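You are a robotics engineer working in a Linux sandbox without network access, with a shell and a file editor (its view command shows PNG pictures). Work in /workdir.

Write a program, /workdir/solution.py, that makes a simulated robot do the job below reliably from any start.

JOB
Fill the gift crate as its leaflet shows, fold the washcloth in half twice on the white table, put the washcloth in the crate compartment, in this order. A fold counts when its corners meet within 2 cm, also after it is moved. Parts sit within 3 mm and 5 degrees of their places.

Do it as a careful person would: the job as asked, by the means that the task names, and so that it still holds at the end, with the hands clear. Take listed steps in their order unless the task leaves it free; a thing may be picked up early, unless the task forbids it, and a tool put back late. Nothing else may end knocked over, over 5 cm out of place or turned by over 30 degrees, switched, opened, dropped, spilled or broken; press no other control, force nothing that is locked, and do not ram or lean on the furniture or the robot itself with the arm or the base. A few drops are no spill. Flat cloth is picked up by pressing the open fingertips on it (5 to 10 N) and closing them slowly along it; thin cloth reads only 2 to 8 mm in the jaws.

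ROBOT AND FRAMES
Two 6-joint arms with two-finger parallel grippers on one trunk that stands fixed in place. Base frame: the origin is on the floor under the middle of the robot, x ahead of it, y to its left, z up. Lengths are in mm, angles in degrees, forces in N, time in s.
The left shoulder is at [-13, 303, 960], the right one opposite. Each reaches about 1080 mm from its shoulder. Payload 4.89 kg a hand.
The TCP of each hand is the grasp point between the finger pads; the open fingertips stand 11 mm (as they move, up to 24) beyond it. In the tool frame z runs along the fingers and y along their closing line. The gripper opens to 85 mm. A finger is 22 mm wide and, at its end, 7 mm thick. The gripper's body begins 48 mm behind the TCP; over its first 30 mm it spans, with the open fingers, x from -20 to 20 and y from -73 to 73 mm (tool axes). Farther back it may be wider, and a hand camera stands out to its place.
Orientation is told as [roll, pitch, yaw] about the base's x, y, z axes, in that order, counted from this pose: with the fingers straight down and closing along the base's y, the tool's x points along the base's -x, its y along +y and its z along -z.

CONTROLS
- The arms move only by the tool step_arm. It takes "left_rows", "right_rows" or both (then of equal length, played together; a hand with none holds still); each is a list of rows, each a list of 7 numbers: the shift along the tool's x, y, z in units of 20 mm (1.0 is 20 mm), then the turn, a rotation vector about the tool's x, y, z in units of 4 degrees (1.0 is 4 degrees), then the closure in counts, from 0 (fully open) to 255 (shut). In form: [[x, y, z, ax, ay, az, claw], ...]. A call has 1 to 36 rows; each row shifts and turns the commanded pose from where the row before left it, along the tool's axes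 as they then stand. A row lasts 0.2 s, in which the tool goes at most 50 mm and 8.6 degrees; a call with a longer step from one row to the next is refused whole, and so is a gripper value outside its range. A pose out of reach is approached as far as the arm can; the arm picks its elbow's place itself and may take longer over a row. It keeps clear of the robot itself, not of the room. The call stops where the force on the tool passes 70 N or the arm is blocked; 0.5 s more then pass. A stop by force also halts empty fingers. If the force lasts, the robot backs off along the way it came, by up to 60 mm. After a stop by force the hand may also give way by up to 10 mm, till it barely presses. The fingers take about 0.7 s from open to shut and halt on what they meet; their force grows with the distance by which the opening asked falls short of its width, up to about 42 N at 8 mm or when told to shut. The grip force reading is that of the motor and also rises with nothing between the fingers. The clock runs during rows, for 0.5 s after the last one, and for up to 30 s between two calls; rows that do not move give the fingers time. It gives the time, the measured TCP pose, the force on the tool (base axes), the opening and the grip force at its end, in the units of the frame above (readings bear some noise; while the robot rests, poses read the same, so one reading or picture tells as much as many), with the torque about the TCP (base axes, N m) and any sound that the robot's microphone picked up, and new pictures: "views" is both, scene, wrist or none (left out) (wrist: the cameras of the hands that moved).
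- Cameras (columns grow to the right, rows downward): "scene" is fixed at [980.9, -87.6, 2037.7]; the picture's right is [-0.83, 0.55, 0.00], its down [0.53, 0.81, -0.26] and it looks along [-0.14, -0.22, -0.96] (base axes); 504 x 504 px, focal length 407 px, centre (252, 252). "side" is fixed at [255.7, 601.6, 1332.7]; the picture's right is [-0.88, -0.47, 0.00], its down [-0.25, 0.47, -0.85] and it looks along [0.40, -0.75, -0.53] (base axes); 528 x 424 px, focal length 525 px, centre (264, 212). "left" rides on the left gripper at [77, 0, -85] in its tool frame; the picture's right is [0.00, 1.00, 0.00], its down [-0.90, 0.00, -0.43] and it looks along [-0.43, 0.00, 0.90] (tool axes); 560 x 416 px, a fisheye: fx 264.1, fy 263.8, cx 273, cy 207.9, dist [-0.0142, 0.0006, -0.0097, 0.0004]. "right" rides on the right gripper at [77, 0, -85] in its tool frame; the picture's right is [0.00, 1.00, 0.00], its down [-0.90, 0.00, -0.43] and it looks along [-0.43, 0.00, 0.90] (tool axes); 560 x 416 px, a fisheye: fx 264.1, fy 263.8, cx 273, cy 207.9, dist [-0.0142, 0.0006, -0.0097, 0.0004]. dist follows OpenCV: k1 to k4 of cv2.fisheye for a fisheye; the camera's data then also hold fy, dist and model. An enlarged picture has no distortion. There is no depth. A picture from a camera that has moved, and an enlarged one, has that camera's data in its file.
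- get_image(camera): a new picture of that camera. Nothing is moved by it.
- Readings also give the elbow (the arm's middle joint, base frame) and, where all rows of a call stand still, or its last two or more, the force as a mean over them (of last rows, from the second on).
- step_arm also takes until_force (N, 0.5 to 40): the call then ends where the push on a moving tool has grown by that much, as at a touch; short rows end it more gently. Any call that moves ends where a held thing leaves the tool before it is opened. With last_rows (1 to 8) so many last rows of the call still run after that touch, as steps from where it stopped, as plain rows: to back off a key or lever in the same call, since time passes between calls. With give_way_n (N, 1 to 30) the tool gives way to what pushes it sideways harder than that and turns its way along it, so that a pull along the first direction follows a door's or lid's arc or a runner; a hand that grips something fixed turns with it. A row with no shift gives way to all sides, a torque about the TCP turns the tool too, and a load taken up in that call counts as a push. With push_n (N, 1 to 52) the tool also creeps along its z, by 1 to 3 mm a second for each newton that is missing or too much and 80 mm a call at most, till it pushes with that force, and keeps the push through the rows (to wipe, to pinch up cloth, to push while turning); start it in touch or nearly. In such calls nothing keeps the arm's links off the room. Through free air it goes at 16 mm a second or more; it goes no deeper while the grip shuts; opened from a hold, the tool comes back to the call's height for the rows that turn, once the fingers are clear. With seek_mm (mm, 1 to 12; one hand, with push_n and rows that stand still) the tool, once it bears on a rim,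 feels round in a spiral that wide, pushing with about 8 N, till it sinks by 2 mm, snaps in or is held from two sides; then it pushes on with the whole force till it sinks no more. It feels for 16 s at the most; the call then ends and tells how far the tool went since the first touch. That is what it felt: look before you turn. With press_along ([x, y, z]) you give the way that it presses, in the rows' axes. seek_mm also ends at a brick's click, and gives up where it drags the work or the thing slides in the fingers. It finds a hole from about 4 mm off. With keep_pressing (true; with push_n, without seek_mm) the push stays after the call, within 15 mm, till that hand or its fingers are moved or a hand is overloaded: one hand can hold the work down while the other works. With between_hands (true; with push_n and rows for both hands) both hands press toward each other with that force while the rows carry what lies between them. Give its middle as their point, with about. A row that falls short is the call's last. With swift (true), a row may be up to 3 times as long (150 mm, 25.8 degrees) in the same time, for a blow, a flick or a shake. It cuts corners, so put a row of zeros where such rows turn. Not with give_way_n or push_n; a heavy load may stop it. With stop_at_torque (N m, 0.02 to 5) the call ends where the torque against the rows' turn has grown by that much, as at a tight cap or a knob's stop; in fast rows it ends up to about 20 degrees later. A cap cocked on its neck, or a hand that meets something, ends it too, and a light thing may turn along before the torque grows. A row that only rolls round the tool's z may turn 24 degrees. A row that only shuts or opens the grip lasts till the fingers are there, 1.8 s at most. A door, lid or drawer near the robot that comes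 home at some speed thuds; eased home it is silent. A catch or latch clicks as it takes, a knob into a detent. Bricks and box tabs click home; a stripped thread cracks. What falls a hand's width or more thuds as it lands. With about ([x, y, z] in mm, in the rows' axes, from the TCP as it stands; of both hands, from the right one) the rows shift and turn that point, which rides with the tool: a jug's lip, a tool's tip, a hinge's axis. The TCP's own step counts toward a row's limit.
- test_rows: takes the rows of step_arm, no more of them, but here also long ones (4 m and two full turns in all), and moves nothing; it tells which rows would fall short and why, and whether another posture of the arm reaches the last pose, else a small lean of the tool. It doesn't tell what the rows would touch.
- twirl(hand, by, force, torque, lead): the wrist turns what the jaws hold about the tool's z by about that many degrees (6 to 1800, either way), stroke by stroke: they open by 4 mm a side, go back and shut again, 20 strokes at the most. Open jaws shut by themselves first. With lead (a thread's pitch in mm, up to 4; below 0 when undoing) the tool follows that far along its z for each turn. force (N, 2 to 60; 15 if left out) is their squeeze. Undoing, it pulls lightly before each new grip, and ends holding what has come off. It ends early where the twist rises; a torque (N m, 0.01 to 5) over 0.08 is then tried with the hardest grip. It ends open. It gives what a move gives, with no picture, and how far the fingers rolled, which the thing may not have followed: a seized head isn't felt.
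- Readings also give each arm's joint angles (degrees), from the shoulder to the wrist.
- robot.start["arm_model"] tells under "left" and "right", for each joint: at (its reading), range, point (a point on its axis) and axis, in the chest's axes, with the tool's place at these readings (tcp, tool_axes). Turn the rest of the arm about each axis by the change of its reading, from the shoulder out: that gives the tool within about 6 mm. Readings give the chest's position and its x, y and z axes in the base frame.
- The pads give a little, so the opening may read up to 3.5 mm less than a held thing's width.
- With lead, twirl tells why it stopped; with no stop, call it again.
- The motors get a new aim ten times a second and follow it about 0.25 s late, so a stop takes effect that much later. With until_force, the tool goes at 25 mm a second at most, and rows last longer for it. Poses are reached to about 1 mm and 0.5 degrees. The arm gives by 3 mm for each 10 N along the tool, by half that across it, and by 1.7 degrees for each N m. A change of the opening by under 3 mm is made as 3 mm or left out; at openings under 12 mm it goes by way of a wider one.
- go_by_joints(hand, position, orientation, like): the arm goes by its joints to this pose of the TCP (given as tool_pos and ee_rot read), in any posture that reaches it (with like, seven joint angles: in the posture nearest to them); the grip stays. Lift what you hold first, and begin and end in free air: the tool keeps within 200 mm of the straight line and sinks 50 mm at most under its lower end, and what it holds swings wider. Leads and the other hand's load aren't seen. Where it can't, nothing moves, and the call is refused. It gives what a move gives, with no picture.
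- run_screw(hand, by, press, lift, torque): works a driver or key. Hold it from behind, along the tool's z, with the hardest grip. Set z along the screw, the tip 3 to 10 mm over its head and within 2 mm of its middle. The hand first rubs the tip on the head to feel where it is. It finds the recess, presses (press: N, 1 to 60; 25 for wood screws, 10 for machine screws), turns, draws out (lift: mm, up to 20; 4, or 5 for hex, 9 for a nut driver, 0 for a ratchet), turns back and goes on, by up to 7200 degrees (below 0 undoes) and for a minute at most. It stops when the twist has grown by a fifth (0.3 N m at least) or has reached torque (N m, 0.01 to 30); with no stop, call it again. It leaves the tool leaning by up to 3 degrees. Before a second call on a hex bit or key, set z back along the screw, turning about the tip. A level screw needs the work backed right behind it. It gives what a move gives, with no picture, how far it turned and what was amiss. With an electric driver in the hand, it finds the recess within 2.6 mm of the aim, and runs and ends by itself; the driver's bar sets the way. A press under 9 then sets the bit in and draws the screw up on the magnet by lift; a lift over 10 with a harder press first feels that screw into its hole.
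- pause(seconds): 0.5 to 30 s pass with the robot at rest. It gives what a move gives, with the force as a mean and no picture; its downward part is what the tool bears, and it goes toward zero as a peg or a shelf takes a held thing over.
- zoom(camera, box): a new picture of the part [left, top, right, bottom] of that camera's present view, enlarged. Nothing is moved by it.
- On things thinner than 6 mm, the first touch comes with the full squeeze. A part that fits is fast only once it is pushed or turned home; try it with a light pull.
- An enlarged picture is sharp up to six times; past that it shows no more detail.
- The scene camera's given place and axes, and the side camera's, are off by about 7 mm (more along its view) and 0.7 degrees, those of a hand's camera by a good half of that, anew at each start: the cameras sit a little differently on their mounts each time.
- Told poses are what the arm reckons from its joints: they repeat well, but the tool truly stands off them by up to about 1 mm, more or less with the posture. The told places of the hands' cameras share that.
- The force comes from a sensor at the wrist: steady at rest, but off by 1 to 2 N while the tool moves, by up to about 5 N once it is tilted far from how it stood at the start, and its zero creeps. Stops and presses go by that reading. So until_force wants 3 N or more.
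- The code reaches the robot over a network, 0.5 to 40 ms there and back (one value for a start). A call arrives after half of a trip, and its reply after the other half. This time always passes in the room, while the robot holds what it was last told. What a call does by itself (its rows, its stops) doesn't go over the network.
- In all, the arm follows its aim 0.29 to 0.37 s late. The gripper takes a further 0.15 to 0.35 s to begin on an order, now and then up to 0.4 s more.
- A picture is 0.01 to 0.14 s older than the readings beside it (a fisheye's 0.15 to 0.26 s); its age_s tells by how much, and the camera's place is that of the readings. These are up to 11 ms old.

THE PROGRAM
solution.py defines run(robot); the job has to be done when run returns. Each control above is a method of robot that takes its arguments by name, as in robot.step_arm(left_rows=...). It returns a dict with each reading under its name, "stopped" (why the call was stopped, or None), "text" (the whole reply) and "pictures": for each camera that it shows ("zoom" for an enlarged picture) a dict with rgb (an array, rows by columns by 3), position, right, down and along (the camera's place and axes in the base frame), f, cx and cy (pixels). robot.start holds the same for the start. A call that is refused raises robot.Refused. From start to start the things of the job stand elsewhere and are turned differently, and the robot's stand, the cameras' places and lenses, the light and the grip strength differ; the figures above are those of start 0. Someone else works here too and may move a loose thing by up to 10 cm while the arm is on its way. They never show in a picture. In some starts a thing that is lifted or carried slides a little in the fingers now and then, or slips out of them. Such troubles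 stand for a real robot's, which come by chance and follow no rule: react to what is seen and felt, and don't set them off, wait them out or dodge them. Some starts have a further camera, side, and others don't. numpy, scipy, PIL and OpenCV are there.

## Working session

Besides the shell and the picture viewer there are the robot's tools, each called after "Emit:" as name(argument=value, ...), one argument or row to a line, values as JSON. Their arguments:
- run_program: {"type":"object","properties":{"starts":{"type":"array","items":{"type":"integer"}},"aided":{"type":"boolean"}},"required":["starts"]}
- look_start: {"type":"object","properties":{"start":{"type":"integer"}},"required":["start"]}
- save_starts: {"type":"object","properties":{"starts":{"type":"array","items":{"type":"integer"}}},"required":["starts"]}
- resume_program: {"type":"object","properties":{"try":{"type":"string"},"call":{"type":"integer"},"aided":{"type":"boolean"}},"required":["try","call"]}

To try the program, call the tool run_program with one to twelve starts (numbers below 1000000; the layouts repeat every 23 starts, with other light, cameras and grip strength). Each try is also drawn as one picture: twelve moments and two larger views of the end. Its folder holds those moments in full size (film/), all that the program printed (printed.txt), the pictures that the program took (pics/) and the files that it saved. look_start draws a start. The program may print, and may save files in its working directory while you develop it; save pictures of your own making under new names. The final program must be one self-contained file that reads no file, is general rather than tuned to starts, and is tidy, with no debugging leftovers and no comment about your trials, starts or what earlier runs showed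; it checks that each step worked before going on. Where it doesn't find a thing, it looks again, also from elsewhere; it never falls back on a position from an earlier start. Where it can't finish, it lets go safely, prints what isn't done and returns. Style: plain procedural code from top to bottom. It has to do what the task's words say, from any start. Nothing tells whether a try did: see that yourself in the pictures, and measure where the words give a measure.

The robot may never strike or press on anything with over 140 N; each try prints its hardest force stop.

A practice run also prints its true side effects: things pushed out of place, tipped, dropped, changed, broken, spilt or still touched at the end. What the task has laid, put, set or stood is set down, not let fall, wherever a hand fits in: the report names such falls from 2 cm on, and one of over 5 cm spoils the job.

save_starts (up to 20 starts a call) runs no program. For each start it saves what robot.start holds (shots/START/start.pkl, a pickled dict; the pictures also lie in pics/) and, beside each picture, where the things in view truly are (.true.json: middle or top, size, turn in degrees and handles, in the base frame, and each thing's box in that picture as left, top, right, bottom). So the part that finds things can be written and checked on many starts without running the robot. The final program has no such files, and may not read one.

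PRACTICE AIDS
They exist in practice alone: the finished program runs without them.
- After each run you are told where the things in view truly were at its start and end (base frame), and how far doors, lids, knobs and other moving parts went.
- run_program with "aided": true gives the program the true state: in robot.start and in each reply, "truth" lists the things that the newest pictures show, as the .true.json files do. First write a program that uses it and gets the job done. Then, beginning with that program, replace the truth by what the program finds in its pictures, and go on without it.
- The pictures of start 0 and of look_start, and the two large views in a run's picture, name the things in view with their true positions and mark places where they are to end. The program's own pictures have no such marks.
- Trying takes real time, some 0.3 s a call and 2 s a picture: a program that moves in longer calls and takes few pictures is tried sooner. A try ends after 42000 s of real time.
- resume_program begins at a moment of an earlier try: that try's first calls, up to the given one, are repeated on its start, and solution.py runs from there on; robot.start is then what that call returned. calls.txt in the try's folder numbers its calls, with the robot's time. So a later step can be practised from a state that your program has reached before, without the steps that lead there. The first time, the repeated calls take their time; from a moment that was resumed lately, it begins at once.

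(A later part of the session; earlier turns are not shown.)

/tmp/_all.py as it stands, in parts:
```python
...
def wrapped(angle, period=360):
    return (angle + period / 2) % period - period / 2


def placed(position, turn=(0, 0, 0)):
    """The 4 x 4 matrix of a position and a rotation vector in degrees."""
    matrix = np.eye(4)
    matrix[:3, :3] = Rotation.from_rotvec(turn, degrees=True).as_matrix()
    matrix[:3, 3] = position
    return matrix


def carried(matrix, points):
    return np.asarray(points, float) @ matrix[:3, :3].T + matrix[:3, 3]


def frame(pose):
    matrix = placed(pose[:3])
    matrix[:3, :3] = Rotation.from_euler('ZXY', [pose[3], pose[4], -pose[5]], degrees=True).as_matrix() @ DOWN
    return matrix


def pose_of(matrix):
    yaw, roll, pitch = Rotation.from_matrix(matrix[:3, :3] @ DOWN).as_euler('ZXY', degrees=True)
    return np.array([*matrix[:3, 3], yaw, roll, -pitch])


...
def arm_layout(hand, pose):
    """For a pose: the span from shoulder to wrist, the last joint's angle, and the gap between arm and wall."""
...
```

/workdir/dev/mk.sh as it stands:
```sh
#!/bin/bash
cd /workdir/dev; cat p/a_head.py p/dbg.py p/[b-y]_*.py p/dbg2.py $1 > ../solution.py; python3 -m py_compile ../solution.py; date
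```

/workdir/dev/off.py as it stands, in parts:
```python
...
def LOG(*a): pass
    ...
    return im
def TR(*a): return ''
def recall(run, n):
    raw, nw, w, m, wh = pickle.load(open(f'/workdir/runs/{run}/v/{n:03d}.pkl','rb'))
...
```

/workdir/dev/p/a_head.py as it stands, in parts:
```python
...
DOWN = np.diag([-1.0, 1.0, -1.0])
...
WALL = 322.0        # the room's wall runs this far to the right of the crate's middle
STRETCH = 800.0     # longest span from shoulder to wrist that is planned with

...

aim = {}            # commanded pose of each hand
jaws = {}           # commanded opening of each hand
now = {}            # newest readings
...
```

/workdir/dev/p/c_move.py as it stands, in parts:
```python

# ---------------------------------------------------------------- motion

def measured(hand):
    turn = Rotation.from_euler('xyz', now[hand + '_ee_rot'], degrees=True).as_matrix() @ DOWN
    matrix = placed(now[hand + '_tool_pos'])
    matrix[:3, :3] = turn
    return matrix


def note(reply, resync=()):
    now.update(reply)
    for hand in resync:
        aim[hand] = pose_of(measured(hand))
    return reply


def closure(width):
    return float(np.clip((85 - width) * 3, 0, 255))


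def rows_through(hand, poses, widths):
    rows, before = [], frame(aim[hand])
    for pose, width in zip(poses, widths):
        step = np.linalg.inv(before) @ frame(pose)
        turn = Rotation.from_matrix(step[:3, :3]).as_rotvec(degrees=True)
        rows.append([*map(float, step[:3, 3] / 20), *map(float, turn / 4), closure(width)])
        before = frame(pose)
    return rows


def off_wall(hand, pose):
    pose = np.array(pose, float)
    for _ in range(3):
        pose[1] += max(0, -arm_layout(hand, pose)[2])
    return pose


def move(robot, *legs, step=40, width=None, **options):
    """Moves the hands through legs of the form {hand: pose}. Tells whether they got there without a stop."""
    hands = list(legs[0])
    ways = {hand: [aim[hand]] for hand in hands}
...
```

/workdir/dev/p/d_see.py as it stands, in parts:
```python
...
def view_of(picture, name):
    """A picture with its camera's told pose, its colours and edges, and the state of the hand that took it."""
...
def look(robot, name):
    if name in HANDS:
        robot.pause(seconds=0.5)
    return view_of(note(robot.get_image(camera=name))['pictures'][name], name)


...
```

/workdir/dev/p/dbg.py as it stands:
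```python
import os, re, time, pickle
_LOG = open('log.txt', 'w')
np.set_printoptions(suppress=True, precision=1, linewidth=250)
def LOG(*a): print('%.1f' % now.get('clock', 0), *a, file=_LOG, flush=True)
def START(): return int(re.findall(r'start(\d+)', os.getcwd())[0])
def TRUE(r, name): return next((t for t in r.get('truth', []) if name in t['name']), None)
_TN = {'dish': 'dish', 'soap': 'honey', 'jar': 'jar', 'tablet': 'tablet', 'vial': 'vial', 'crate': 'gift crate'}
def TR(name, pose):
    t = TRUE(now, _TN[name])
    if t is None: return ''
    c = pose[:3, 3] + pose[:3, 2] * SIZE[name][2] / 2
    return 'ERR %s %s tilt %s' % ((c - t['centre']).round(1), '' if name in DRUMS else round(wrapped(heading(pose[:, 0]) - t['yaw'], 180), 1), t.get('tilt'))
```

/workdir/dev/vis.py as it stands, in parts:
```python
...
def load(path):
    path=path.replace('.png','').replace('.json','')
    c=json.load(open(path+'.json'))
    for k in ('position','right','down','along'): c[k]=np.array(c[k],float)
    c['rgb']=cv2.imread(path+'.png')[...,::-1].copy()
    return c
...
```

View /workdir/start0/pics/000_scene.png

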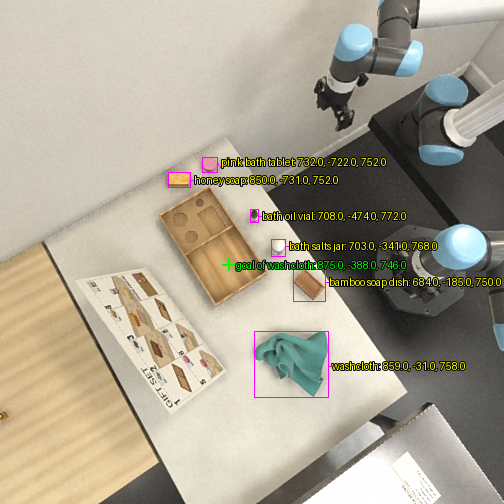

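View /workdir/start0/pics/000_side.png

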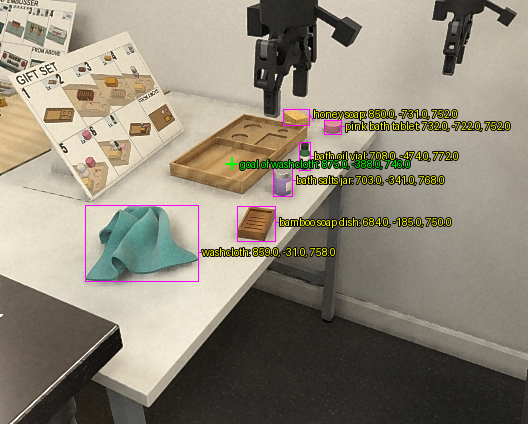

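```bash
cd /workdir/runs; grep -v "^[0-9.]* look" 010_start1/log.txt | cut -c1-220 | sed -n 1,140p
```

```text
1.8 move [('l', [480.0, 220.0, 1080.0, 0.0, 0.0, 0.0], [479.5, 220.2, 1079.7], [0.0, -0.9, 0.1], 85.1)] None False
1.8 crate scene [ 879.1 -467.6] 0.3163179036851736 [np.float64(0.9588377723970944), np.float64(0.48184019370460046)]
3.9 move [('r', [782.8, -467.6, 1019.1, 0.0, 0.0, 5.0], [783.5, -467.5, 1018.4], [-0.2, 0.5, 0.1], 85.1)] None False
3.9 crate right [ 876.  -467.6] -0.21949191287112704 [np.float64(0.853904282115869), np.float64(0.4798994974874372)]
8.2 move [('r', [842.7, -518.3, 926.2, 80.0, 0.0, 0.0], [842.5, -517.8, 926.5], [-0.2, 0.1, 0.4], 85.1)] None False
14.7 move [('r', [842.7, -536.8, 926.2, -80.0, 0.0, 0.0], [842.4, -536.5, 925.8], [-0.2, 0.3, 0.2], 85.1)] None False
14.7 calibrated 0.9214046822742475 [ 1.1  0.3 -0.5] [0.08, -0.01, -0.69] [ 874.1 -466.9] 0.11772274979006926
14.7 spot dish right [ 734.1 -215.6  740. ] 93.3 full 0.65 q 0.80
14.7 spot soap right [ 702.3 -384.9  740. ] 97.5 full 0.65 q 0.80
14.7 spot jar right [ 864.  -733.2  740. ] 104.1 full 0.68 q 0.74
14.7 spot tablet right [ 743.9 -728.3  740. ] 94.6 full 0.85 q 0.85
14.7 spot vial right [ 687.5 -492.8  740. ] 165.5 full 0.29 q 0.61
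14.7 grasp dish 7.293669910737678 ((180, 0, np.float64(8.653199019738496), np.float64(4.240470890999183)),)
18.6 move [('r', [734.1, -215.6, 813.2, -86.7, 0.0, 0.0], [734.5, -214.6, 813.8], [-0.2, 0.3, 0.6], 72.5)] None False
18.6 close dish [ 719.5 -229.   740. ] 84.3 q 0.05 ERR [10.5 40.   0. ] -9.7 tilt 0
18.6 spot dish right [ 708.2 -269.4  740. ] 94.0 full 0.44 q 0.91
18.6 grasp dish 7.296412480722208 ((180, 0, np.float64(8.655941589723025), np.float64(4.240470890999183)),)
21.7 move [('r', [708.2, -269.4, 813.2, -86.0, 0.0, 0.0], [709.0, -269.2, 813.1], [0.0, 0.1, 0.0], 72.5)] None False
21.7 close dish [ 708.1 -269.5  740. ] 93.9 q 0.97 ERR [-0.9 -0.5  0. ] -0.1 tilt 0
23.7 move [('r', [708.1, -269.5, 813.2, -86.1, 0.0, 0.0], [709.0, -269.2, 813.4], [-0.2, 0.1, 0.2], 72.5)] None False
26.1 move [('r', [708.1, -269.5, 768.2, -86.1, 0.0, 0.0], [708.9, -269.1, 768.5], [-0.2, 0.4, 0.3], 72.5)] None False
28.5 grip 50 [(56.0, 29.8, [-0.5, 0.0, 1.6])]
31.9 move [('r', [834.2, -541.0, 816.2, -89.9, 0.0, 0.0], [833.5, -540.6, 816.6], [-0.4, 0.2, -0.7], 56.0)] None False
31.9 hold dish shift [-0.6  0.   1.1] turn [-0. -1.  0.] q 0.76 ERR [-0.5 -1.  -0.7] 0.0 tilt 0
31.9 track crate [ 874.1 -466.9] 0.19 q 0.75
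34.3 move [('r', [834.3, -541.0, 793.3, -89.8, 0.0, -1.0], [834.2, -540.6, 794.1], [-0.3, 0.0, 0.0], 56.0)] None False
36.7 move [('r', [834.3, -541.0, 780.3, -89.8, 0.0, -1.0], [834.4, -541.0, 781.6], [-0.1, -0.4, -0.2], 56.0)] None False
36.7 set down dish above -1.7
38.3 grip 63 [(63.3, 0.0, [-0.1, -0.2, 0.2])]
39.7 move [('r', [834.3, -541.0, 850.0, -89.8, 0.0, -1.0], [834.2, -540.9, 850.9], [0.0, -0.4, -0.6], 63.3)] None False
39.7 track crate [ 874.4 -467. ] 0.15 q 0.86
39.7 seated? dish off 1.7 turn -0.1 q 0.89 ERR [-0.   0.5  2. ] 0.0 tilt 0 true-seat ERR [ 0.5 -1.1  2. ] 0.2 tilt 0
39.7 grasp soap 8.035408507890685 ((180, 0, np.float64(8.669807701819916), np.float64(3.8656008060707676)),)
43.0 move [('r', [702.3, -384.9, 818.1, -82.5, 0.0, 0.0], [702.9, -383.5, 819.5], [-0.4, 0.3, 0.6], 60.5)] None False
43.0 close soap [ 702.1 -386.2  740. ] 97.3 q 0.82 ERR [-0.9 -0.2  0.5] 0.3 tilt 0
45.0 move [('r', [702.1, -386.2, 818.1, -82.7, 0.0, 0.0], [702.7, -384.9, 819.2], [-0.3, 0.0, 0.3], 60.5)] None False
47.6 move [('r', [702.1, -386.2, 770.1, -82.7, 0.0, 0.0], [702.5, -384.8, 770.5], [-0.1, -0.1, 0.5], 59.9)] None False
50.0 grip 39 [(44.8, 29.3, [-0.3, -0.1, 0.4])]
52.8 move [('r', [834.5, -541.1, 818.1, -89.8, 0.0, 0.0], [834.0, -540.3, 819.1], [-0.3, 0.5, -0.7], 44.8)] None False
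52.8 hold soap shift [-0.6  0.  -0.8] turn [-0. -0.  0.] q 0.95 ERR [-0.   0.1  1.3] -0.2 tilt 0
52.8 track crate [ 874.3 -466.8] 0.18 q 0.76
55.0 move [('r', [834.6, -540.4, 807.3, -89.8, 0.0, -0.0], [834.9, -540.1, 808.2], [-0.2, 0.2, -0.4], 44.8)] None False
57.4 move [('r', [834.6, -540.4, 794.3, -89.8, 0.0, -0.0], [834.5, -539.8, 796.9], [-0.6, 0.3, 2.3], 44.8)] None False
57.4 set down soap above -0.4
59.0 grip 52 [(52.1, 0.1, [0.1, 0.0, 0.3])]
60.2 move [('r', [834.6, -540.4, 854.3, -89.8, 0.0, -0.0], [834.6, -539.9, 855.6], [-0.3, 0.1, 0.1], 52.1)] None False
60.2 track crate [ 874. -467.] 0.15 q 0.87
60.2 seated? soap off 0.5 turn -0.0 q 0.72 ERR [0.3 0.4 2.5] 0.1 tilt 0 true-seat ERR [ 0.2 -0.1  2.5] 0.2 tilt 0
60.2 grasp jar 10.555743551190911 ((195, 30, np.float64(8.756352648250894), np.float64(8.999390902940014)),)
63.6 move [('r', [861.9, -729.5, 843.5, -60.9, 0.0, 30.0], [860.6, -729.3, 846.1], [-0.5, 2.8, 1.0], 58.0)] None False
63.6 close jar [ 862.4 -732.3  740. ] 104.1 q 0.77 ERR [ 0.4 -1.3  0. ]  tilt 0
65.5 move [('r', [860.3, -728.5, 843.5, -60.9, 0.0, 30.0], [859.3, -727.7, 845.4], [-0.2, 2.4, 0.9], 58.0)] None False
68.6 move [('r', [860.3, -728.5, 785.5, -60.9, 0.0, 30.0], [859.7, -728.0, 787.4], [-0.4, 2.6, 1.3], 58.0)] None False
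70.4 grip 36 [(42.0, 26.7, [-0.7, 2.9, 1.5])]
73.2 move [('r', [915.8, -526.9, 833.5, 0.2, 0.0, 30.0], [916.5, -526.4, 835.2], [-0.6, 4.1, -0.6], 42.0)] None False
73.2 hold jar shift [0.5 0.  1.9] turn [-0.  -1.4  0. ] q 0.63 ERR [0.7 0.6 0.8]  tilt 0
73.2 track crate [ 873.8 -466.3] 0.16 q 0.69
75.6 move [('r', [916.3, -526.2, 811.5, 0.2, 0.0, 28.6], [916.4, -526.4, 812.6], [-0.6, 4.0, -0.3], 42.0)] None False
78.0 move [('r', [916.3, -526.2, 798.5, 0.2, 0.0, 28.6], [916.5, -526.4, 800.6], [0.0, 4.0, 1.8], 42.0)] None False
78.0 set down jar above -0.9
79.6 grip 49 [(48.7, 0.1, [-0.9, 4.1, 0.7])]
80.8 move [('r', [916.3, -526.2, 858.5, 0.2, 0.0, 28.6], [916.4, -526.3, 860.0], [-0.7, 3.9, 0.2], 48.7)] None False
80.8 track crate [ 873.  -466.3] 0.22 q 0.76
80.8 seated? jar off 0.8 turn 0.0 q 0.48 ERR [-1.5 -0.1  2. ]  tilt 0 true-seat ERR [-0.8 -0.1  2. ]  tilt 0
80.8 grasp tablet 5.0385175668341375 ((225, 30, np.float64(8.838500769455605), np.float64(4.000016797378534)),)
84.4 move [('r', [737.2, -722.6, 819.3, -40.4, 0.0, 30.0], [735.9, -721.7, 820.8], [-0.5, 3.5, 1.2], 64.1)] None False
84.4 close tablet [ 742.8 -727.1  740. ] 94.6 q 0.71 ERR [-1.2  0.9  0. ]  tilt 0
86.3 move [('r', [736.0, -721.4, 819.3, -40.4, 0.0, 30.0], [735.2, -720.5, 820.7], [-0.5, 3.2, 0.8], 64.1)] None False
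89.0 move [('r', [736.0, -721.4, 772.3, -40.4, 0.0, 30.0], [735.8, -720.7, 773.9], [-0.7, 3.5, 1.0], 64.1)] None False
90.8 grip 42 [(45.6, 17.9, [-0.6, 3.9, 1.3])]
93.6 move [('r', [911.0, -600.4, 820.3, 15.2, -0.0, 30.0], [911.1, -600.4, 822.3], [-0.7, 3.8, -0.5], 45.6)] None False
93.6 hold tablet shift [-2.4  0.   4.5] turn [-0. -1.  0.] q 0.59 ERR [ 1.6  0.9 -0.8]  tilt 0
93.6 track crate [ 872.3 -466.2] 0.21 q 0.60
96.0 move [('r', [906.7, -601.3, 799.3, 15.2, 0.0, 29.0], [907.0, -601.3, 800.6], [-0.5, 4.0, -0.1], 45.6)] None False
98.4 move [('r', [906.7, -601.3, 786.3, 15.2, 0.0, 29.0], [907.1, -601.9, 792.0], [1.1, 3.2, 0.6], 45.6)] stopped in row 9 (right hand): the force on the tool changed by as much as was asked; the commanded pose now lies 
98.4 set down tablet above 2.7
100.0 grip 55 [(55.7, 0.0, [-0.3, 3.9, 0.1])]
101.2 move [('r', [907.1, -601.9, 852.0, 14.8, -0.3, 28.8], [906.9, -601.8, 852.0], [-0.6, 3.6, -0.1], 55.7)] None False
101.2 track crate [ 872.8 -466.5] 0.15 q 0.64
101.2 seated? tablet off 3.4 turn -0.0 q 0.41 ERR [ 4.5  0.2 -2. ]  tilt 11 true-seat ERR [ 1.1  0.6 -2. ]  tilt 11
101.2 grasp tablet 5.426441652942978 ((225, 0, np.float64(6.120856053691852), np.float64(4.105585599251127)),)
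105.7 move [('r', [918.8, -598.0, 830.6, -44.8, 0.0, 0.0], [918.8, -598.2, 830.9], [0.0, 0.0, 0.6], 64.7)] None False
105.7 close tablet [ 918.5 -600.1  754. ] 90.2 q 0.50 ERR [ 0.5 -1.1 -2. ]  tilt 11
107.6 move [('r', [918.5, -600.1, 830.6, -44.8, 0.0, 0.0], [918.8, -600.3, 831.0], [-0.1, -0.3, 0.0], 64.7)] None False
110.2 move [('r', [918.5, -600.1, 783.6, -44.8, 0.0, 0.0], [918.7, -599.6, 783.3], [0.0, -0.2, 0.3], 64.7)] None False
112.4 grip 42 [(47.9, 24.2, [0.0, 0.1, 0.4])]
113.8 move [('r', [919.1, -598.4, 805.6, -29.9, 0.0, 0.0], [919.6, -598.7, 805.6], [0.1, -0.1, -0.5], 47.9)] None False
113.8 hold tablet shift [-0.2  0.  -1.6] turn [ -0.  -15.9   0. ] q 0.43 ERR [-2.   0.9 -0.8]  tilt 10
113.8 track crate [ 873.6 -466.8] 0.15 q 0.74
116.1 move [('r', [926.4, -594.7, 791.0, -29.8, 0.0, -15.9], [922.1, -599.8, 805.1], [0.3, -1.4, -0.6], 47.9)] None True
120.5 move [('r', [926.4, -594.7, 778.0, -29.8, 0.0, -15.9], [915.5, -595.8, 788.6], [-0.2, -2.1, 0.2], 47.6)] stopped in row 19 (right hand): the force on the tool changed by as much as was asked; the commanded pose now
137.7 SEEK 7.645690418931395 [917.7, -597.3, 782.7] None
137.7 set down tablet above 1.7
139.7 grip 55 [(55.2, 0.1, [0.1, -1.9, -0.2])]
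140.7 move [('r', [917.7, -597.3, 850.0, -30.2, 0.3, -11.3], [915.9, -597.4, 802.9], [0.2, -1.5, -0.4], 55.2)] None True
140.7 track crate [ 867.  -465.7] 1.76 q 0.70
140.7 seated? tablet off 2.5 turn -0.0 q 0.48 ERR [-0.1  0.2 -3. ]  tilt 12 true-seat ERR [ 2.  -1.2 -3. ]  tilt 12
140.7 grasp tablet 4.554806596678709 ((330, 0, np.float64(5.2568443522081845), np.float64(4.097962244470526)),)
143.3 move [('r', [919.9, -598.6, 830.6, 60.2, 0.0, 0.0], [913.4, -597.5, 833.8], [0.0, -1.6, 0.2], 64.1)] None False
143.3 close tablet [ 915.2 -594.   754. ] 90.1 q 0.45 ERR [ 0.2  1.  -3. ]  tilt 12
145.4 move [('r', [915.2, -594.0, 830.6, 60.1, 0.0, 0.0], [915.7, -592.3, 833.5], [-0.1, -1.8, -0.2], 64.1)] None False
148.0 move [('r', [915.2, -594.0, 783.6, 60.1, 0.0, 0.0], [910.9, -588.1, 788.0], [-0.3, -1.4, 0.2], 64.1)] None False
149.8 grip 42 [(46.5, 18.4, [-0.2, -1.3, 0.1])]
152.1 move [('r', [917.0, -596.2, 811.6, 31.8, 0.0, 0.0], [912.9, -592.5, 815.0], [0.1, -1.1, -1.0], 45.6)] None False
152.1 hold tablet shift [-9.8  0.   5.6] turn [-0.   3.9 -0. ] q 0.71 ERR [-0.3  0.1  0.4]  tilt 11
152.1 track crate [ 867.9 -462.4] 2.16 q 0.71
154.4 move [('r', [908.5, -599.0, 798.4, 32.2, 0.0, 3.9], [908.3, -582.9, 803.5], [0.2, -0.8, -0.4], 45.6)] None True
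158.4 move [('r', [908.5, -599.0, 785.4, 32.2, 0.0, 3.9], [908.7, -597.1, 787.4], [-0.4, 0.0, -0.8], 45.6)] stopped in row 17 (right hand): the force on the tool changed by as much as was asked; the commanded pose now li
158.4 set down tablet above -1.0
160.0 grip 55 [(55.7, 0.0, [-0.2, 1.5, -0.2])]
161.4 move [('r', [908.7, -597.1, 850.0, 23.6, -0.5, 3.1], [908.8, -597.0, 850.4], [-0.3, 0.5, -0.4], 55.7)] None False
161.4 track crate [ 867.4 -462.5] 2.14 q 0.70
161.4 seated? tablet off 0.8 turn 0.0 q 0.79 ERR [-1.5  0.2  2. ]  tilt 0 true-seat ERR [-0.7  0.3  2. ]  tilt 0
161.4 grasp vial 15.089258078371026 ((195, 0, np.float64(8.997830811262098), np.float64(8.691427267108926)),)
165.1 move [('r', [687.5, -492.8, 854.1, 0.5, 0.0, 0.0], [686.9, -493.4, 854.8], [-0.2, -0.4, 0.2], 41.7)] None False
165.1 close vial [ 688.6 -491.3  740. ] 165.5 q 0.65 ERR [0.6 0.7 0. ]  tilt 0
167.0 move [('r', [688.6, -491.3, 854.1, 0.5, 0.0, 0.0], [688.6, -491.4, 855.1], [-0.2, -0.3, -0.1], 41.7)] None False
170.4 move [('r', [688.6, -491.3, 785.1, 0.5, 0.0, 0.0], [688.8, -491.7, 786.6], [-0.3, 0.1, 0.1], 41.7)] None False
172.6 grip 20 [(25.5, 24.0, [-0.2, 0.0, 0.3])]
176.1 move [('r', [833.0, -611.9, 851.1, 77.1, 0.0, 0.0], [833.6, -611.6, 852.7], [-0.4, 0.2, -0.2], 25.5)] None False
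176.1 hold vial shift [-3.1 -0.   4.7] turn [ 0.   0.2 -0. ] q 0.30 ERR [ 1.4  3.5 -2.1]  tilt 1
178.8 grip 33 [(32.8, 0.0, [-0.3, 0.2, -0.1])]
180.0 move [('r', [833.0, -611.9, 911.1, 77.1, 0.0, 0.0], [833.7, -611.9, 912.2], [0.1, -0.2, -0.3], 32.8)] None False
180.0 track crate [ 867.5 -462.2] 2.2 q 0.74
180.0 seated? vial off 0.9 turn -0.0 q 0.31 ERR [-0.3  0.6  2. ]  tilt 0 true-seat ERR [0.2 1.3 2. ]  tilt 0
184.1 move [('r', [710.9, -462.2, 941.5, 0.0, 0.0, 10.0], [711.5, -462.6, 942.0], [-0.6, 1.3, 0.0], 85.1)] None False
184.1 spot vial right [ 877.6 -644.9  740. ] 117.1 full 0.64 q 0.72
184.1 grasp vial -inf ()
184.1 grasp vial -inf ()
184.1 FAILED the hand does not fit round the vial
```

```bash
cd /workdir/dev; cat > /tmp/t.py <<'E'
exec(open('/workdir/dev/off.py').read())
import re
rows=[]
for f in glob.glob('/workdir/runs/010_*/log.txt'):
    for l in open(f):
        m=re.search(r"move \[\('r', (\[.*?\]), (\[.*?\]), (\[.*?\]), [\d.]+\)\] None",l)
        if m:
            a,p=np.array(eval(m[1])),np.array(eval(m[2]))
            rows.append((arm_layout('right',a)[0],np.linalg.norm(a[:3]-p),*a))
rows=np.array(sorted(rows))
for lo in range(600,860,15):
    s=rows[(rows[:,0]>=lo)&(rows[:,0]<lo+15)]
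    if len(s): print(lo,len(s),np.median(s[:,1]).round(1),s[:,1].max().round(1), s[s[:,1].argmax(),2:])
E
python3 /tmp/t.py; grep -h "moment" -r /workdir/runs/010_start1/calls.txt | head -3; sed -n 1,3p /workdir/runs/010_start1/calls.txt | cut -c1-600
```

```text
600 3 0.5 0.7 [ 771.3 -321.9  818.1  -81.8    0.     0. ]
615 3 3.6 4.1 [ 830.7 -568.3  772.3  -68.3    0.    30. ]
630 11 3.5 4.5 [ 710.7 -281.   853.8    1.8    0.   -15. ]
645 7 1.4 2.1 [ 916.3 -526.2  798.5    0.2    0.    28.6]
660 12 1.8 2.9 [ 861.9 -729.5  843.5  -60.9    0.    30. ]
675 14 1.0 2.7 [ 834.6 -540.4  794.3  -89.8    0.    -0. ]
690 4 0.9 1.7 [ 833.  -611.9  851.1   77.1    0.     0. ]
705 8 0.8 1.8 [ 885.1 -391.4  794.5  -89.3    0.     0.5]
720 7 0.7 1.2 [ 885.3 -392.1  816.2  -89.4    0.     0. ]
735 8 0.9 16.9 [ 908.5 -599.   798.4   32.2    0.     3.9]
750 3 0.4 0.8 [ 891.  -387.5  926.2  -80.     0.     0. ]
765 12 3.8 8.5 [ 915.2 -594.   783.6   60.1    0.     0. ]
825 1 47.1 47.1 [ 917.7 -597.3  850.   -30.2    0.3  -11.3]
840 1 15.6 15.6 [ 926.4 -594.7  791.   -29.8    0.   -15.9]
1 1.8 s step_arm
2 1.9 s get_image
3 3.9 s step_arm
```

```bash
cd /workdir/runs; grep -h "stopped in" 010_*/log.txt | sed 's/.*stopped in/stopped in/' | sort | uniq -c | sort -rn | head -5; for k in 0 5 10; do echo == $k; grep -E "grasp|close|hold|set down|seated|SEEK|FAILED|track" 010_start$k/log.txt | grep -v "track" | sed 's/np.float64//g' | cut -c1-150 | sed -n 1,34p; done
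```

```text
      3 stopped in row 7 (right hand): the force on the tool changed by as much as was asked; the commanded pose now lies on the row's line, as far along as the tool got False
      1 stopped in row 9 (right hand): the force on the tool changed by as much as was asked; the commanded pose now lies on the row's line, as far along as the tool got False
      1 stopped in row 5 (right hand): the force on the tool changed by as much as was asked; the commanded pose now lies on the row's line, as far along as the tool got False
      1 stopped in row 4 (right hand): it sank and bears again, or is held from two sides; the commanded pose is now the measured one
      1 stopped in row 19 (right hand): the force on the tool changed by as much as was asked; the commanded pose now lies on the row's line, as far along as the tool got True
== 0
17.3 grasp dish 7.332792643964209 ((180, 0, (8.692643981433184), (4.240148662531025)),)
21.5 close dish [ 685.3 -185.8  740. ] 103.6 q 0.99 ERR [ 1.3 -0.8  0. ] -0.4 tilt 0
34.1 hold dish shift [-0.4  0.  -0.1] turn [-0.  -0.2  0. ] q 0.47 ERR [ 0.6 -0.6  0.4] 0.0 tilt 0
39.2 set down dish above -2.0
42.4 seated? dish off 1.4 turn -0.4 q 0.93 ERR [ 1.5 -0.6  2. ] -0.3 tilt 0 true-seat ERR [0.8 0.6 2. ] 0.0 tilt 0
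42.4 grasp soap 2.667296015213327 ((270, -30, (8.768564119838887), (4.098731895374439)),)
46.2 close soap [ 864.5 -722.6  740. ] 147.2 q 0.13 ERR [-34.5  21.4   0.5] 0.2 tilt 0
46.2 grasp soap -inf ()
46.2 grasp soap -inf ()
46.2 FAILED the hand does not fit round the soap
== 5
13.6 grasp dish 7.390748006624379 ((0, 0, (8.748372575520001), (4.242375431104377)),)
20.1 close dish [ 763.9 -178.4  740. ] 62.7 q 0.99 ERR [-0.1 -0.4  0. ] 0.7 tilt 0
32.2 hold dish shift [-1.3 -0.  -1.4] turn [-0.  -0.3 -0. ] q 0.75 ERR [ 0.4 -1.   0.3] 0.4 tilt 0
37.1 set down dish above -1.4
40.1 seated? dish off 0.4 turn -0.0 q 0.94 ERR [ 0.6 -0.5  2. ] 0.6 tilt 0 true-seat ERR [ 0.3 -0.9  2. ] 0.6 tilt 0
40.1 grasp soap 7.815962777608547 ((180, 0, (8.448519585130772), (3.8674431924777752)),)
43.0 close soap [ 770.9 -320.8  740. ] 98.1 q 0.82 ERR [-0.1 -0.8  0.5] 1.1 tilt 0
51.9 hold soap shift [-0.5  0.  -0.6] turn [-0.   0.5 -0. ] q 0.88 ERR [-0.2 -1.2  0.6] 0.5 tilt 0
56.4 set down soap above -1.4
59.2 seated? soap off 0.6 turn 0.3 q 0.65 ERR [ 0.3 -0.2  2.5] 0.9 tilt 0 true-seat ERR [ 0.2 -0.8  2.5] 0.6 tilt 0
59.2 grasp jar 12.281139216033282 ((165, 15, (8.983469456446265), (8.997669759587016)),)
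64.2 close jar [ 773.2 -431.8  740. ] -160.9 q 0.89 ERR [ 0.2 -0.8  0. ]  tilt 0
73.9 hold jar shift [-1.6  0.  -0.1] turn [-0.  -0.4 -0. ] q 0.64 ERR [ 1.5 -0.4  0.5]  tilt 0
86.5 SEEK 5.054940548237482 [963.1, -375.9, 797.9] stopped in row 4 (right hand): it sank and bears again, or is held from two sides; the commanded po
86.5 set down jar above -1.9
89.1 seated? jar off 5.4 turn -0.0 q 0.54 ERR [-0.  -1.5  2. ]  tilt 0 true-seat ERR [ 5.4 -1.7  2. ]  tilt 0
89.1 grasp jar 12.293515178303661 ((270, 15, (8.996953451859204), (8.996561726444455)),)
91.4 close jar [ 963.  -377.8  754. ] 90.8 q 0.50 ERR [-0.  -1.8  2. ]  tilt 0
99.7 hold jar shift [-1.7 -0.   2.2] turn [-0.  -0.3 -0. ] q 0.70 ERR [1.  0.4 0.1]  tilt 0
121.5 SEEK 4.114692411799979 [963.2, -379.4, 797.9] None
121.5 set down jar above -4.2
124.7 seated? jar off 1.3 turn -0.0 q 0.59 ERR [ 0.1 -0.7  2. ]  tilt 0 true-seat ERR [-1.1 -0.3  2. ]  tilt 0
124.7 grasp tablet 4.687402302713238 ((180, 30, (8.72691288149372), (3.7604894212195186)),)
129.2 close tablet [ 834.  -576.5  740. ] 111.7 q 0.68 ERR [-0.  -0.5  0. ]  tilt 0
137.9 hold tablet shift [-0.8  0.  -4.5] turn [-0.   1.5  0. ] q 0.80 ERR [ 0.6 -0.9  1. ]  tilt 0
159.1 SEEK 4.391913972500106 [964.3, -450.0, 783.2] None
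159.1 set down tablet above 1.3
162.5 seated? tablet off 2.0 turn 0.0 q 0.70 ERR [-0.4  1.1  2. ]  tilt 0 true-seat ERR [ 0.6 -0.7  2. ]  tilt 0
162.5 grasp vial 13.53301828193439 ((150, -15, (8.987254137361484), (8.645764144572908)),)
167.5 close vial [ 712.9 -283.5  740. ] -146.8 q 0.21 ERR [7.9 0.5 0. ]  tilt 0
170.2 grasp vial 13.532084256655237 ((225, -15, (8.986320112082328), (8.645764144572908)),)
173.1 close vial [ 712.6 -284.2  740. ] 138.4 q 0.23 ERR [ 7.6 -0.2  0. ]  tilt 0
175.8 grasp vial 13.538372201336204 ((225, -15, (8.992608056763295), (8.645764144572908)),)
178.6 close vial [ 711.5 -284.2  740. ] 136.8 q 0.27 ERR [ 6.5 -0.2  0. ]  tilt 0
== 10
17.8 grasp dish 7.3607861917369215 ((0, 0, (8.72007291880226), (4.240713272934664)),)
24.6 close dish [ 747.  -118.5  740. ] 69.6 q 1.00 ERR [0.  1.5 0. ] -0.4 tilt 0
35.7 hold dish shift [-1.2 -0.  -1.3] turn [-0.  -0.9  0. ] q 0.67 ERR [-0.7  1.5 -0.8] -0.3 tilt 0
40.9 set down dish above -2.2
44.1 seated? dish off 2.0 turn -0.2 q 0.91 ERR [-0.3  0.   2. ] -0.3 tilt 0 true-seat ERR [-0.4  2.   2. ] -0.1 tilt 0
44.1 grasp soap 8.11750848304124 ((0, 0, (8.752115656111128), (3.8653928269301123)),)
47.6 close soap [ 696.8 -321.6  740. ] 61.9 q 0.66 ERR [-0.2  1.4  0.5] -0.1 tilt 0
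57.7 hold soap shift [-2.2  0.  -1.7] turn [ 0.  -8.3  0. ] q 0.57 ERR [-0.2  1.2 -0.1] -0.4 tilt 0
62.0 set down soap above 3.0
65.0 seated? soap off 2.2 turn -0.1 q 0.85 ERR [0.6 0.9 2.5] -0.2 tilt 0 true-seat ERR [0.6 3.1 2.5] -0.1 tilt 0
65.0 grasp jar 8.612277108361777 ((345, -45, (8.671907444560418), (8.640369663801357)),)
68.6 close jar [ 713.6 -661.5  740. ] 97.0 q 0.00 ERR [0.6 1.5 0. ]  tilt 0
73.6 grasp jar 8.608982302114175 ((255, -45, (8.668612638312817), (8.640369663801357)),)
78.8 close jar [ 713.5 -661.5  740. ] -172.1 q 0.00 ERR [0.5 1.5 0. ]  tilt 0
83.9 grasp jar 8.603201656521268 ((255, -45, (8.662831992719909), (8.640369663801357)),)
89.1 close jar [ 713.9 -663.1  740. ] -170.7 q 0.00 ERR [ 0.9 -0.1  0. ]  tilt 0
94.1 grasp jar 8.602140661680448 ((255, -45, (8.661770997879088), (8.640369663801357)),)
99.4 close jar [ 713.4 -661.6  740. ] -170.4 q 0.00 ERR [0.4 1.4 0. ]  tilt 0
104.4 grasp jar 8.600856159314631 ((255, -45, (8.660486495513274), (8.640369663801357)),)
109.6 close jar [ 713.3 -661.8  740. ] -170.1 q 0.00 ERR [0.3 1.2 0. ]  tilt 0
114.7 grasp jar 8.617436614554606 ((255, -45, (8.677066950753249), (8.640369663801357)),)
119.6 close jar [ 713.6 -661.7  740. ] -174.3 q 0.00 ERR [0.6 1.3 0. ]  tilt 0
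119.6 FAILED the jar cannot be made out from near
```

```bash
cd /workdir/dev; python3 - <<'E'
import re
def sub(f,a,b,cnt=1):
    s=open(f).read(); assert a in s,(f,a); open(f,'w').write(s.replace(a,b) if cnt==0 else s.replace(a,b,cnt))
sub('p/a_head.py','STRETCH = 800.0 ','STRETCH = 785.0 ')
sub('p/a_head.py',"aim = {}            # commanded pose of each hand","aim = {}            # pose that each hand was last sent to")
open('p/c_move.py','w').write('''
# ---------------------------------------------------------------- motion

def measured(hand):
    turn = Rotation.from_euler('xyz', now[hand + '_ee_rot'], degrees=True).as_matrix() @ DOWN
    matrix = placed(now[hand + '_tool_pos'])
    matrix[:3, :3] = turn
    return matrix


def here(hand):
    pose = pose_of(measured(hand))
    pose[3] = aim[hand][3] + wrapped(pose[3] - aim[hand][3])
    return pose


def closure(width):
    return float(np.clip((85 - width) * 3, 0, 255))


def rows_through(hand, poses):
    rows, before = [], measured(hand)
    for pose in poses:
        step = np.linalg.inv(before) @ frame(pose)
        turn = Rotation.from_matrix(step[:3, :3]).as_rotvec(degrees=True)
        rows.append([*map(float, step[:3, 3] / 20), *map(float, turn / 4), closure(jaws[hand])])
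        before = frame(pose)
    return rows


def off_wall(hand, pose):
    pose = np.array(pose, float)
    for _ in range(3):
        pose[1] += max(0, -arm_layout(hand, pose)[2])
    return pose


def move(robot, *legs, step=40, width=None, **options):
    """Moves the hands through legs of the form {hand: pose}. Tells whether they got there without a stop."""
    hands = list(legs[0])
    ways = {hand: [here(hand)] for hand in hands}
    for leg in legs:
        begin = {hand: ways[hand][-1] for hand in hands}
        change = np.array([leg[hand] - begin[hand] for hand in hands])
        count = max(np.linalg.norm(change[:, :3], axis=1).max() / step, np.linalg.norm(change[:, 3:], axis=1).max() / 7)
        count = max(1, int(np.ceil(count)))
        for hand, total in zip(hands, change):
            ways[hand] += [off_wall(hand, begin[hand] + total * (i + 1) / count) for i in range(count)]
    if width is not None:
        jaws.update({hand: width for hand in hands})
    for first in range(1, len(ways[hands[0]]), 36):
        chunk = {hand: ways[hand][first:first + 36] for hand in hands}
        now.update(robot.step_arm(**{hand + '_rows': rows_through(hand, chunk[hand]) for hand in hands}, **options))
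        aim.update({hand: chunk[hand][-1] for hand in hands})
        astray = any(np.linalg.norm(here(hand)[:3] - aim[hand][:3]) > 20 for hand in hands)
        LOG('move', [(h[0], aim[h].round(1).tolist(), (here(h) - aim[h]).round(1).tolist(), now[h + '_force'], now[h + '_moment'], now[h + '_grip_width']) for h in hands], (now['stopped'] or '')[:70], 'ASTRAY' * astray, NOISE())
        if now['stopped'] or astray:
            return False
    return True


def settle(robot, pose):
    """Trims the right hand's pose till its readings agree with the one asked."""
    for _ in range(4):
        off = np.abs(here('right') - pose)
        if off[:2].max() < 0.35 and off[2:].max() < 0.6 or not move(robot, {'right': pose}, step=12):
            return


def grip(robot, hands, width):
    jaws.update({hand: width for hand in hands})
    now.update(robot.step_arm(**{hand + '_rows': [[0, 0, 0, 0, 0, 0, closure(width)]] * 3 for hand in hands}))
    LOG('grip', width, [(now[h + '_grip_width'], now[h + '_grip_force'], now[h + '_force']) for h in hands], NOISE())
''')
sub('p/d_see.py',"    return view_of(note(robot.get_image(camera=name))['pictures'][name], name)","    now.update(robot.get_image(camera=name))\n    return view_of(now['pictures'][name], name)")
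s=open('p/dbg.py').read()
s+='''
def NOISE(): return ' '.join('!!' + l[:110] for l in now.get('text', '').split('\\n') if re.search('sound|reach|heard|thud|left the', l))
def INHAND(name):
    t = TRUE(now, _TN[name])
    return '' if t is None else 'TRUE in tool %s tilt %s' % (carried(np.linalg.inv(measured('right')), t['centre']), t.get('tilt'))
'''
open('p/dbg.py','w').write(s)
sub('off.py',"def TR(*a): return ''","def TR(*a): return ''\nNOISE=INHAND=TR")
E
grep -n "note(\|aim\[" p/g_parts.py | head -30; python3 - <<'E'
import pickle
raw,nw,*_=pickle.load(open('/workdir/runs/010_start1/v/010.pkl','rb'))
print(nw['text'][:1500]); print([k for k in nw]); print(nw['truth'][:3])
E
```

```text
6:    ends = [end + RISE * max(0, level - end[2]) for end in (aim[hand], np.array(pose, float))]
7:    legs = [leg for leg, last in zip(ends + [pose], [aim[hand]] + ends) if np.abs(leg - last).max() > 0.01]
97:    move(robot, {'right': np.array([*pose[:2], aim['right'][2], *pose[3:]])})
121:    move(robot, {'right': np.array([*pose[:2], aim['right'][2], *pose[3:]])}, {'right': pose + 10 * RISE}, step=12)
127:        note(robot.step_arm(right_rows=rows, push_n=8, seek_mm=5, press_along=down), ['right'])
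140:        lifted, over = travel_rise(name, held, aim['right'], pose_of(goal @ turned @ np.linalg.inv(held)))
152:    move(robot, {'right': aim['right'] + RISE * max(60, 850 - aim['right'][2])}, step=20)
taken
['stopped', 'text', 'clock', 'left_tool_pos', 'left_ee_rot', 'left_force', 'left_moment', 'left_grip_width', 'left_grip_force', 'left_joint angles', 'left_elbow', 'right_tool_pos', 'right_ee_rot', 'right_force', 'right_moment', 'right_grip_width', 'right_grip_force', 'right_joint angles', 'right_elbow', 'chest position', 'chest axes', 'truth', 'arm_model', "left joints allow a turn about the tool's z of", 'taken', "right joints allow a turn about the tool's z of", 'left_mean force', 'right_mean force']
[{'name': 'bamboo soap dish', 'centre': [834.0, -540.0, 762.0], 'size': [90.0, 56.0, 20.0], 'yaw': -90.0, 'tilt': 0, 'foot_top_z': [752.0, 772.0]}, {'name': 'honey soap', 'centre': [834.0, -541.0, 801.0], 'size': [72.0, 45.0, 25.0], 'yaw': -90.0, 'tilt': 0, 'foot_top_z': [788.0, 813.0]}, {'name': 'bath salts jar', 'centre': [862.0, -731.0, 768.0], 'size': [42.0, 42.0, 56.0], 'yaw': 65.0, 'tilt': 0, 'foot_top_z': [740.0, 796.0]}]
```

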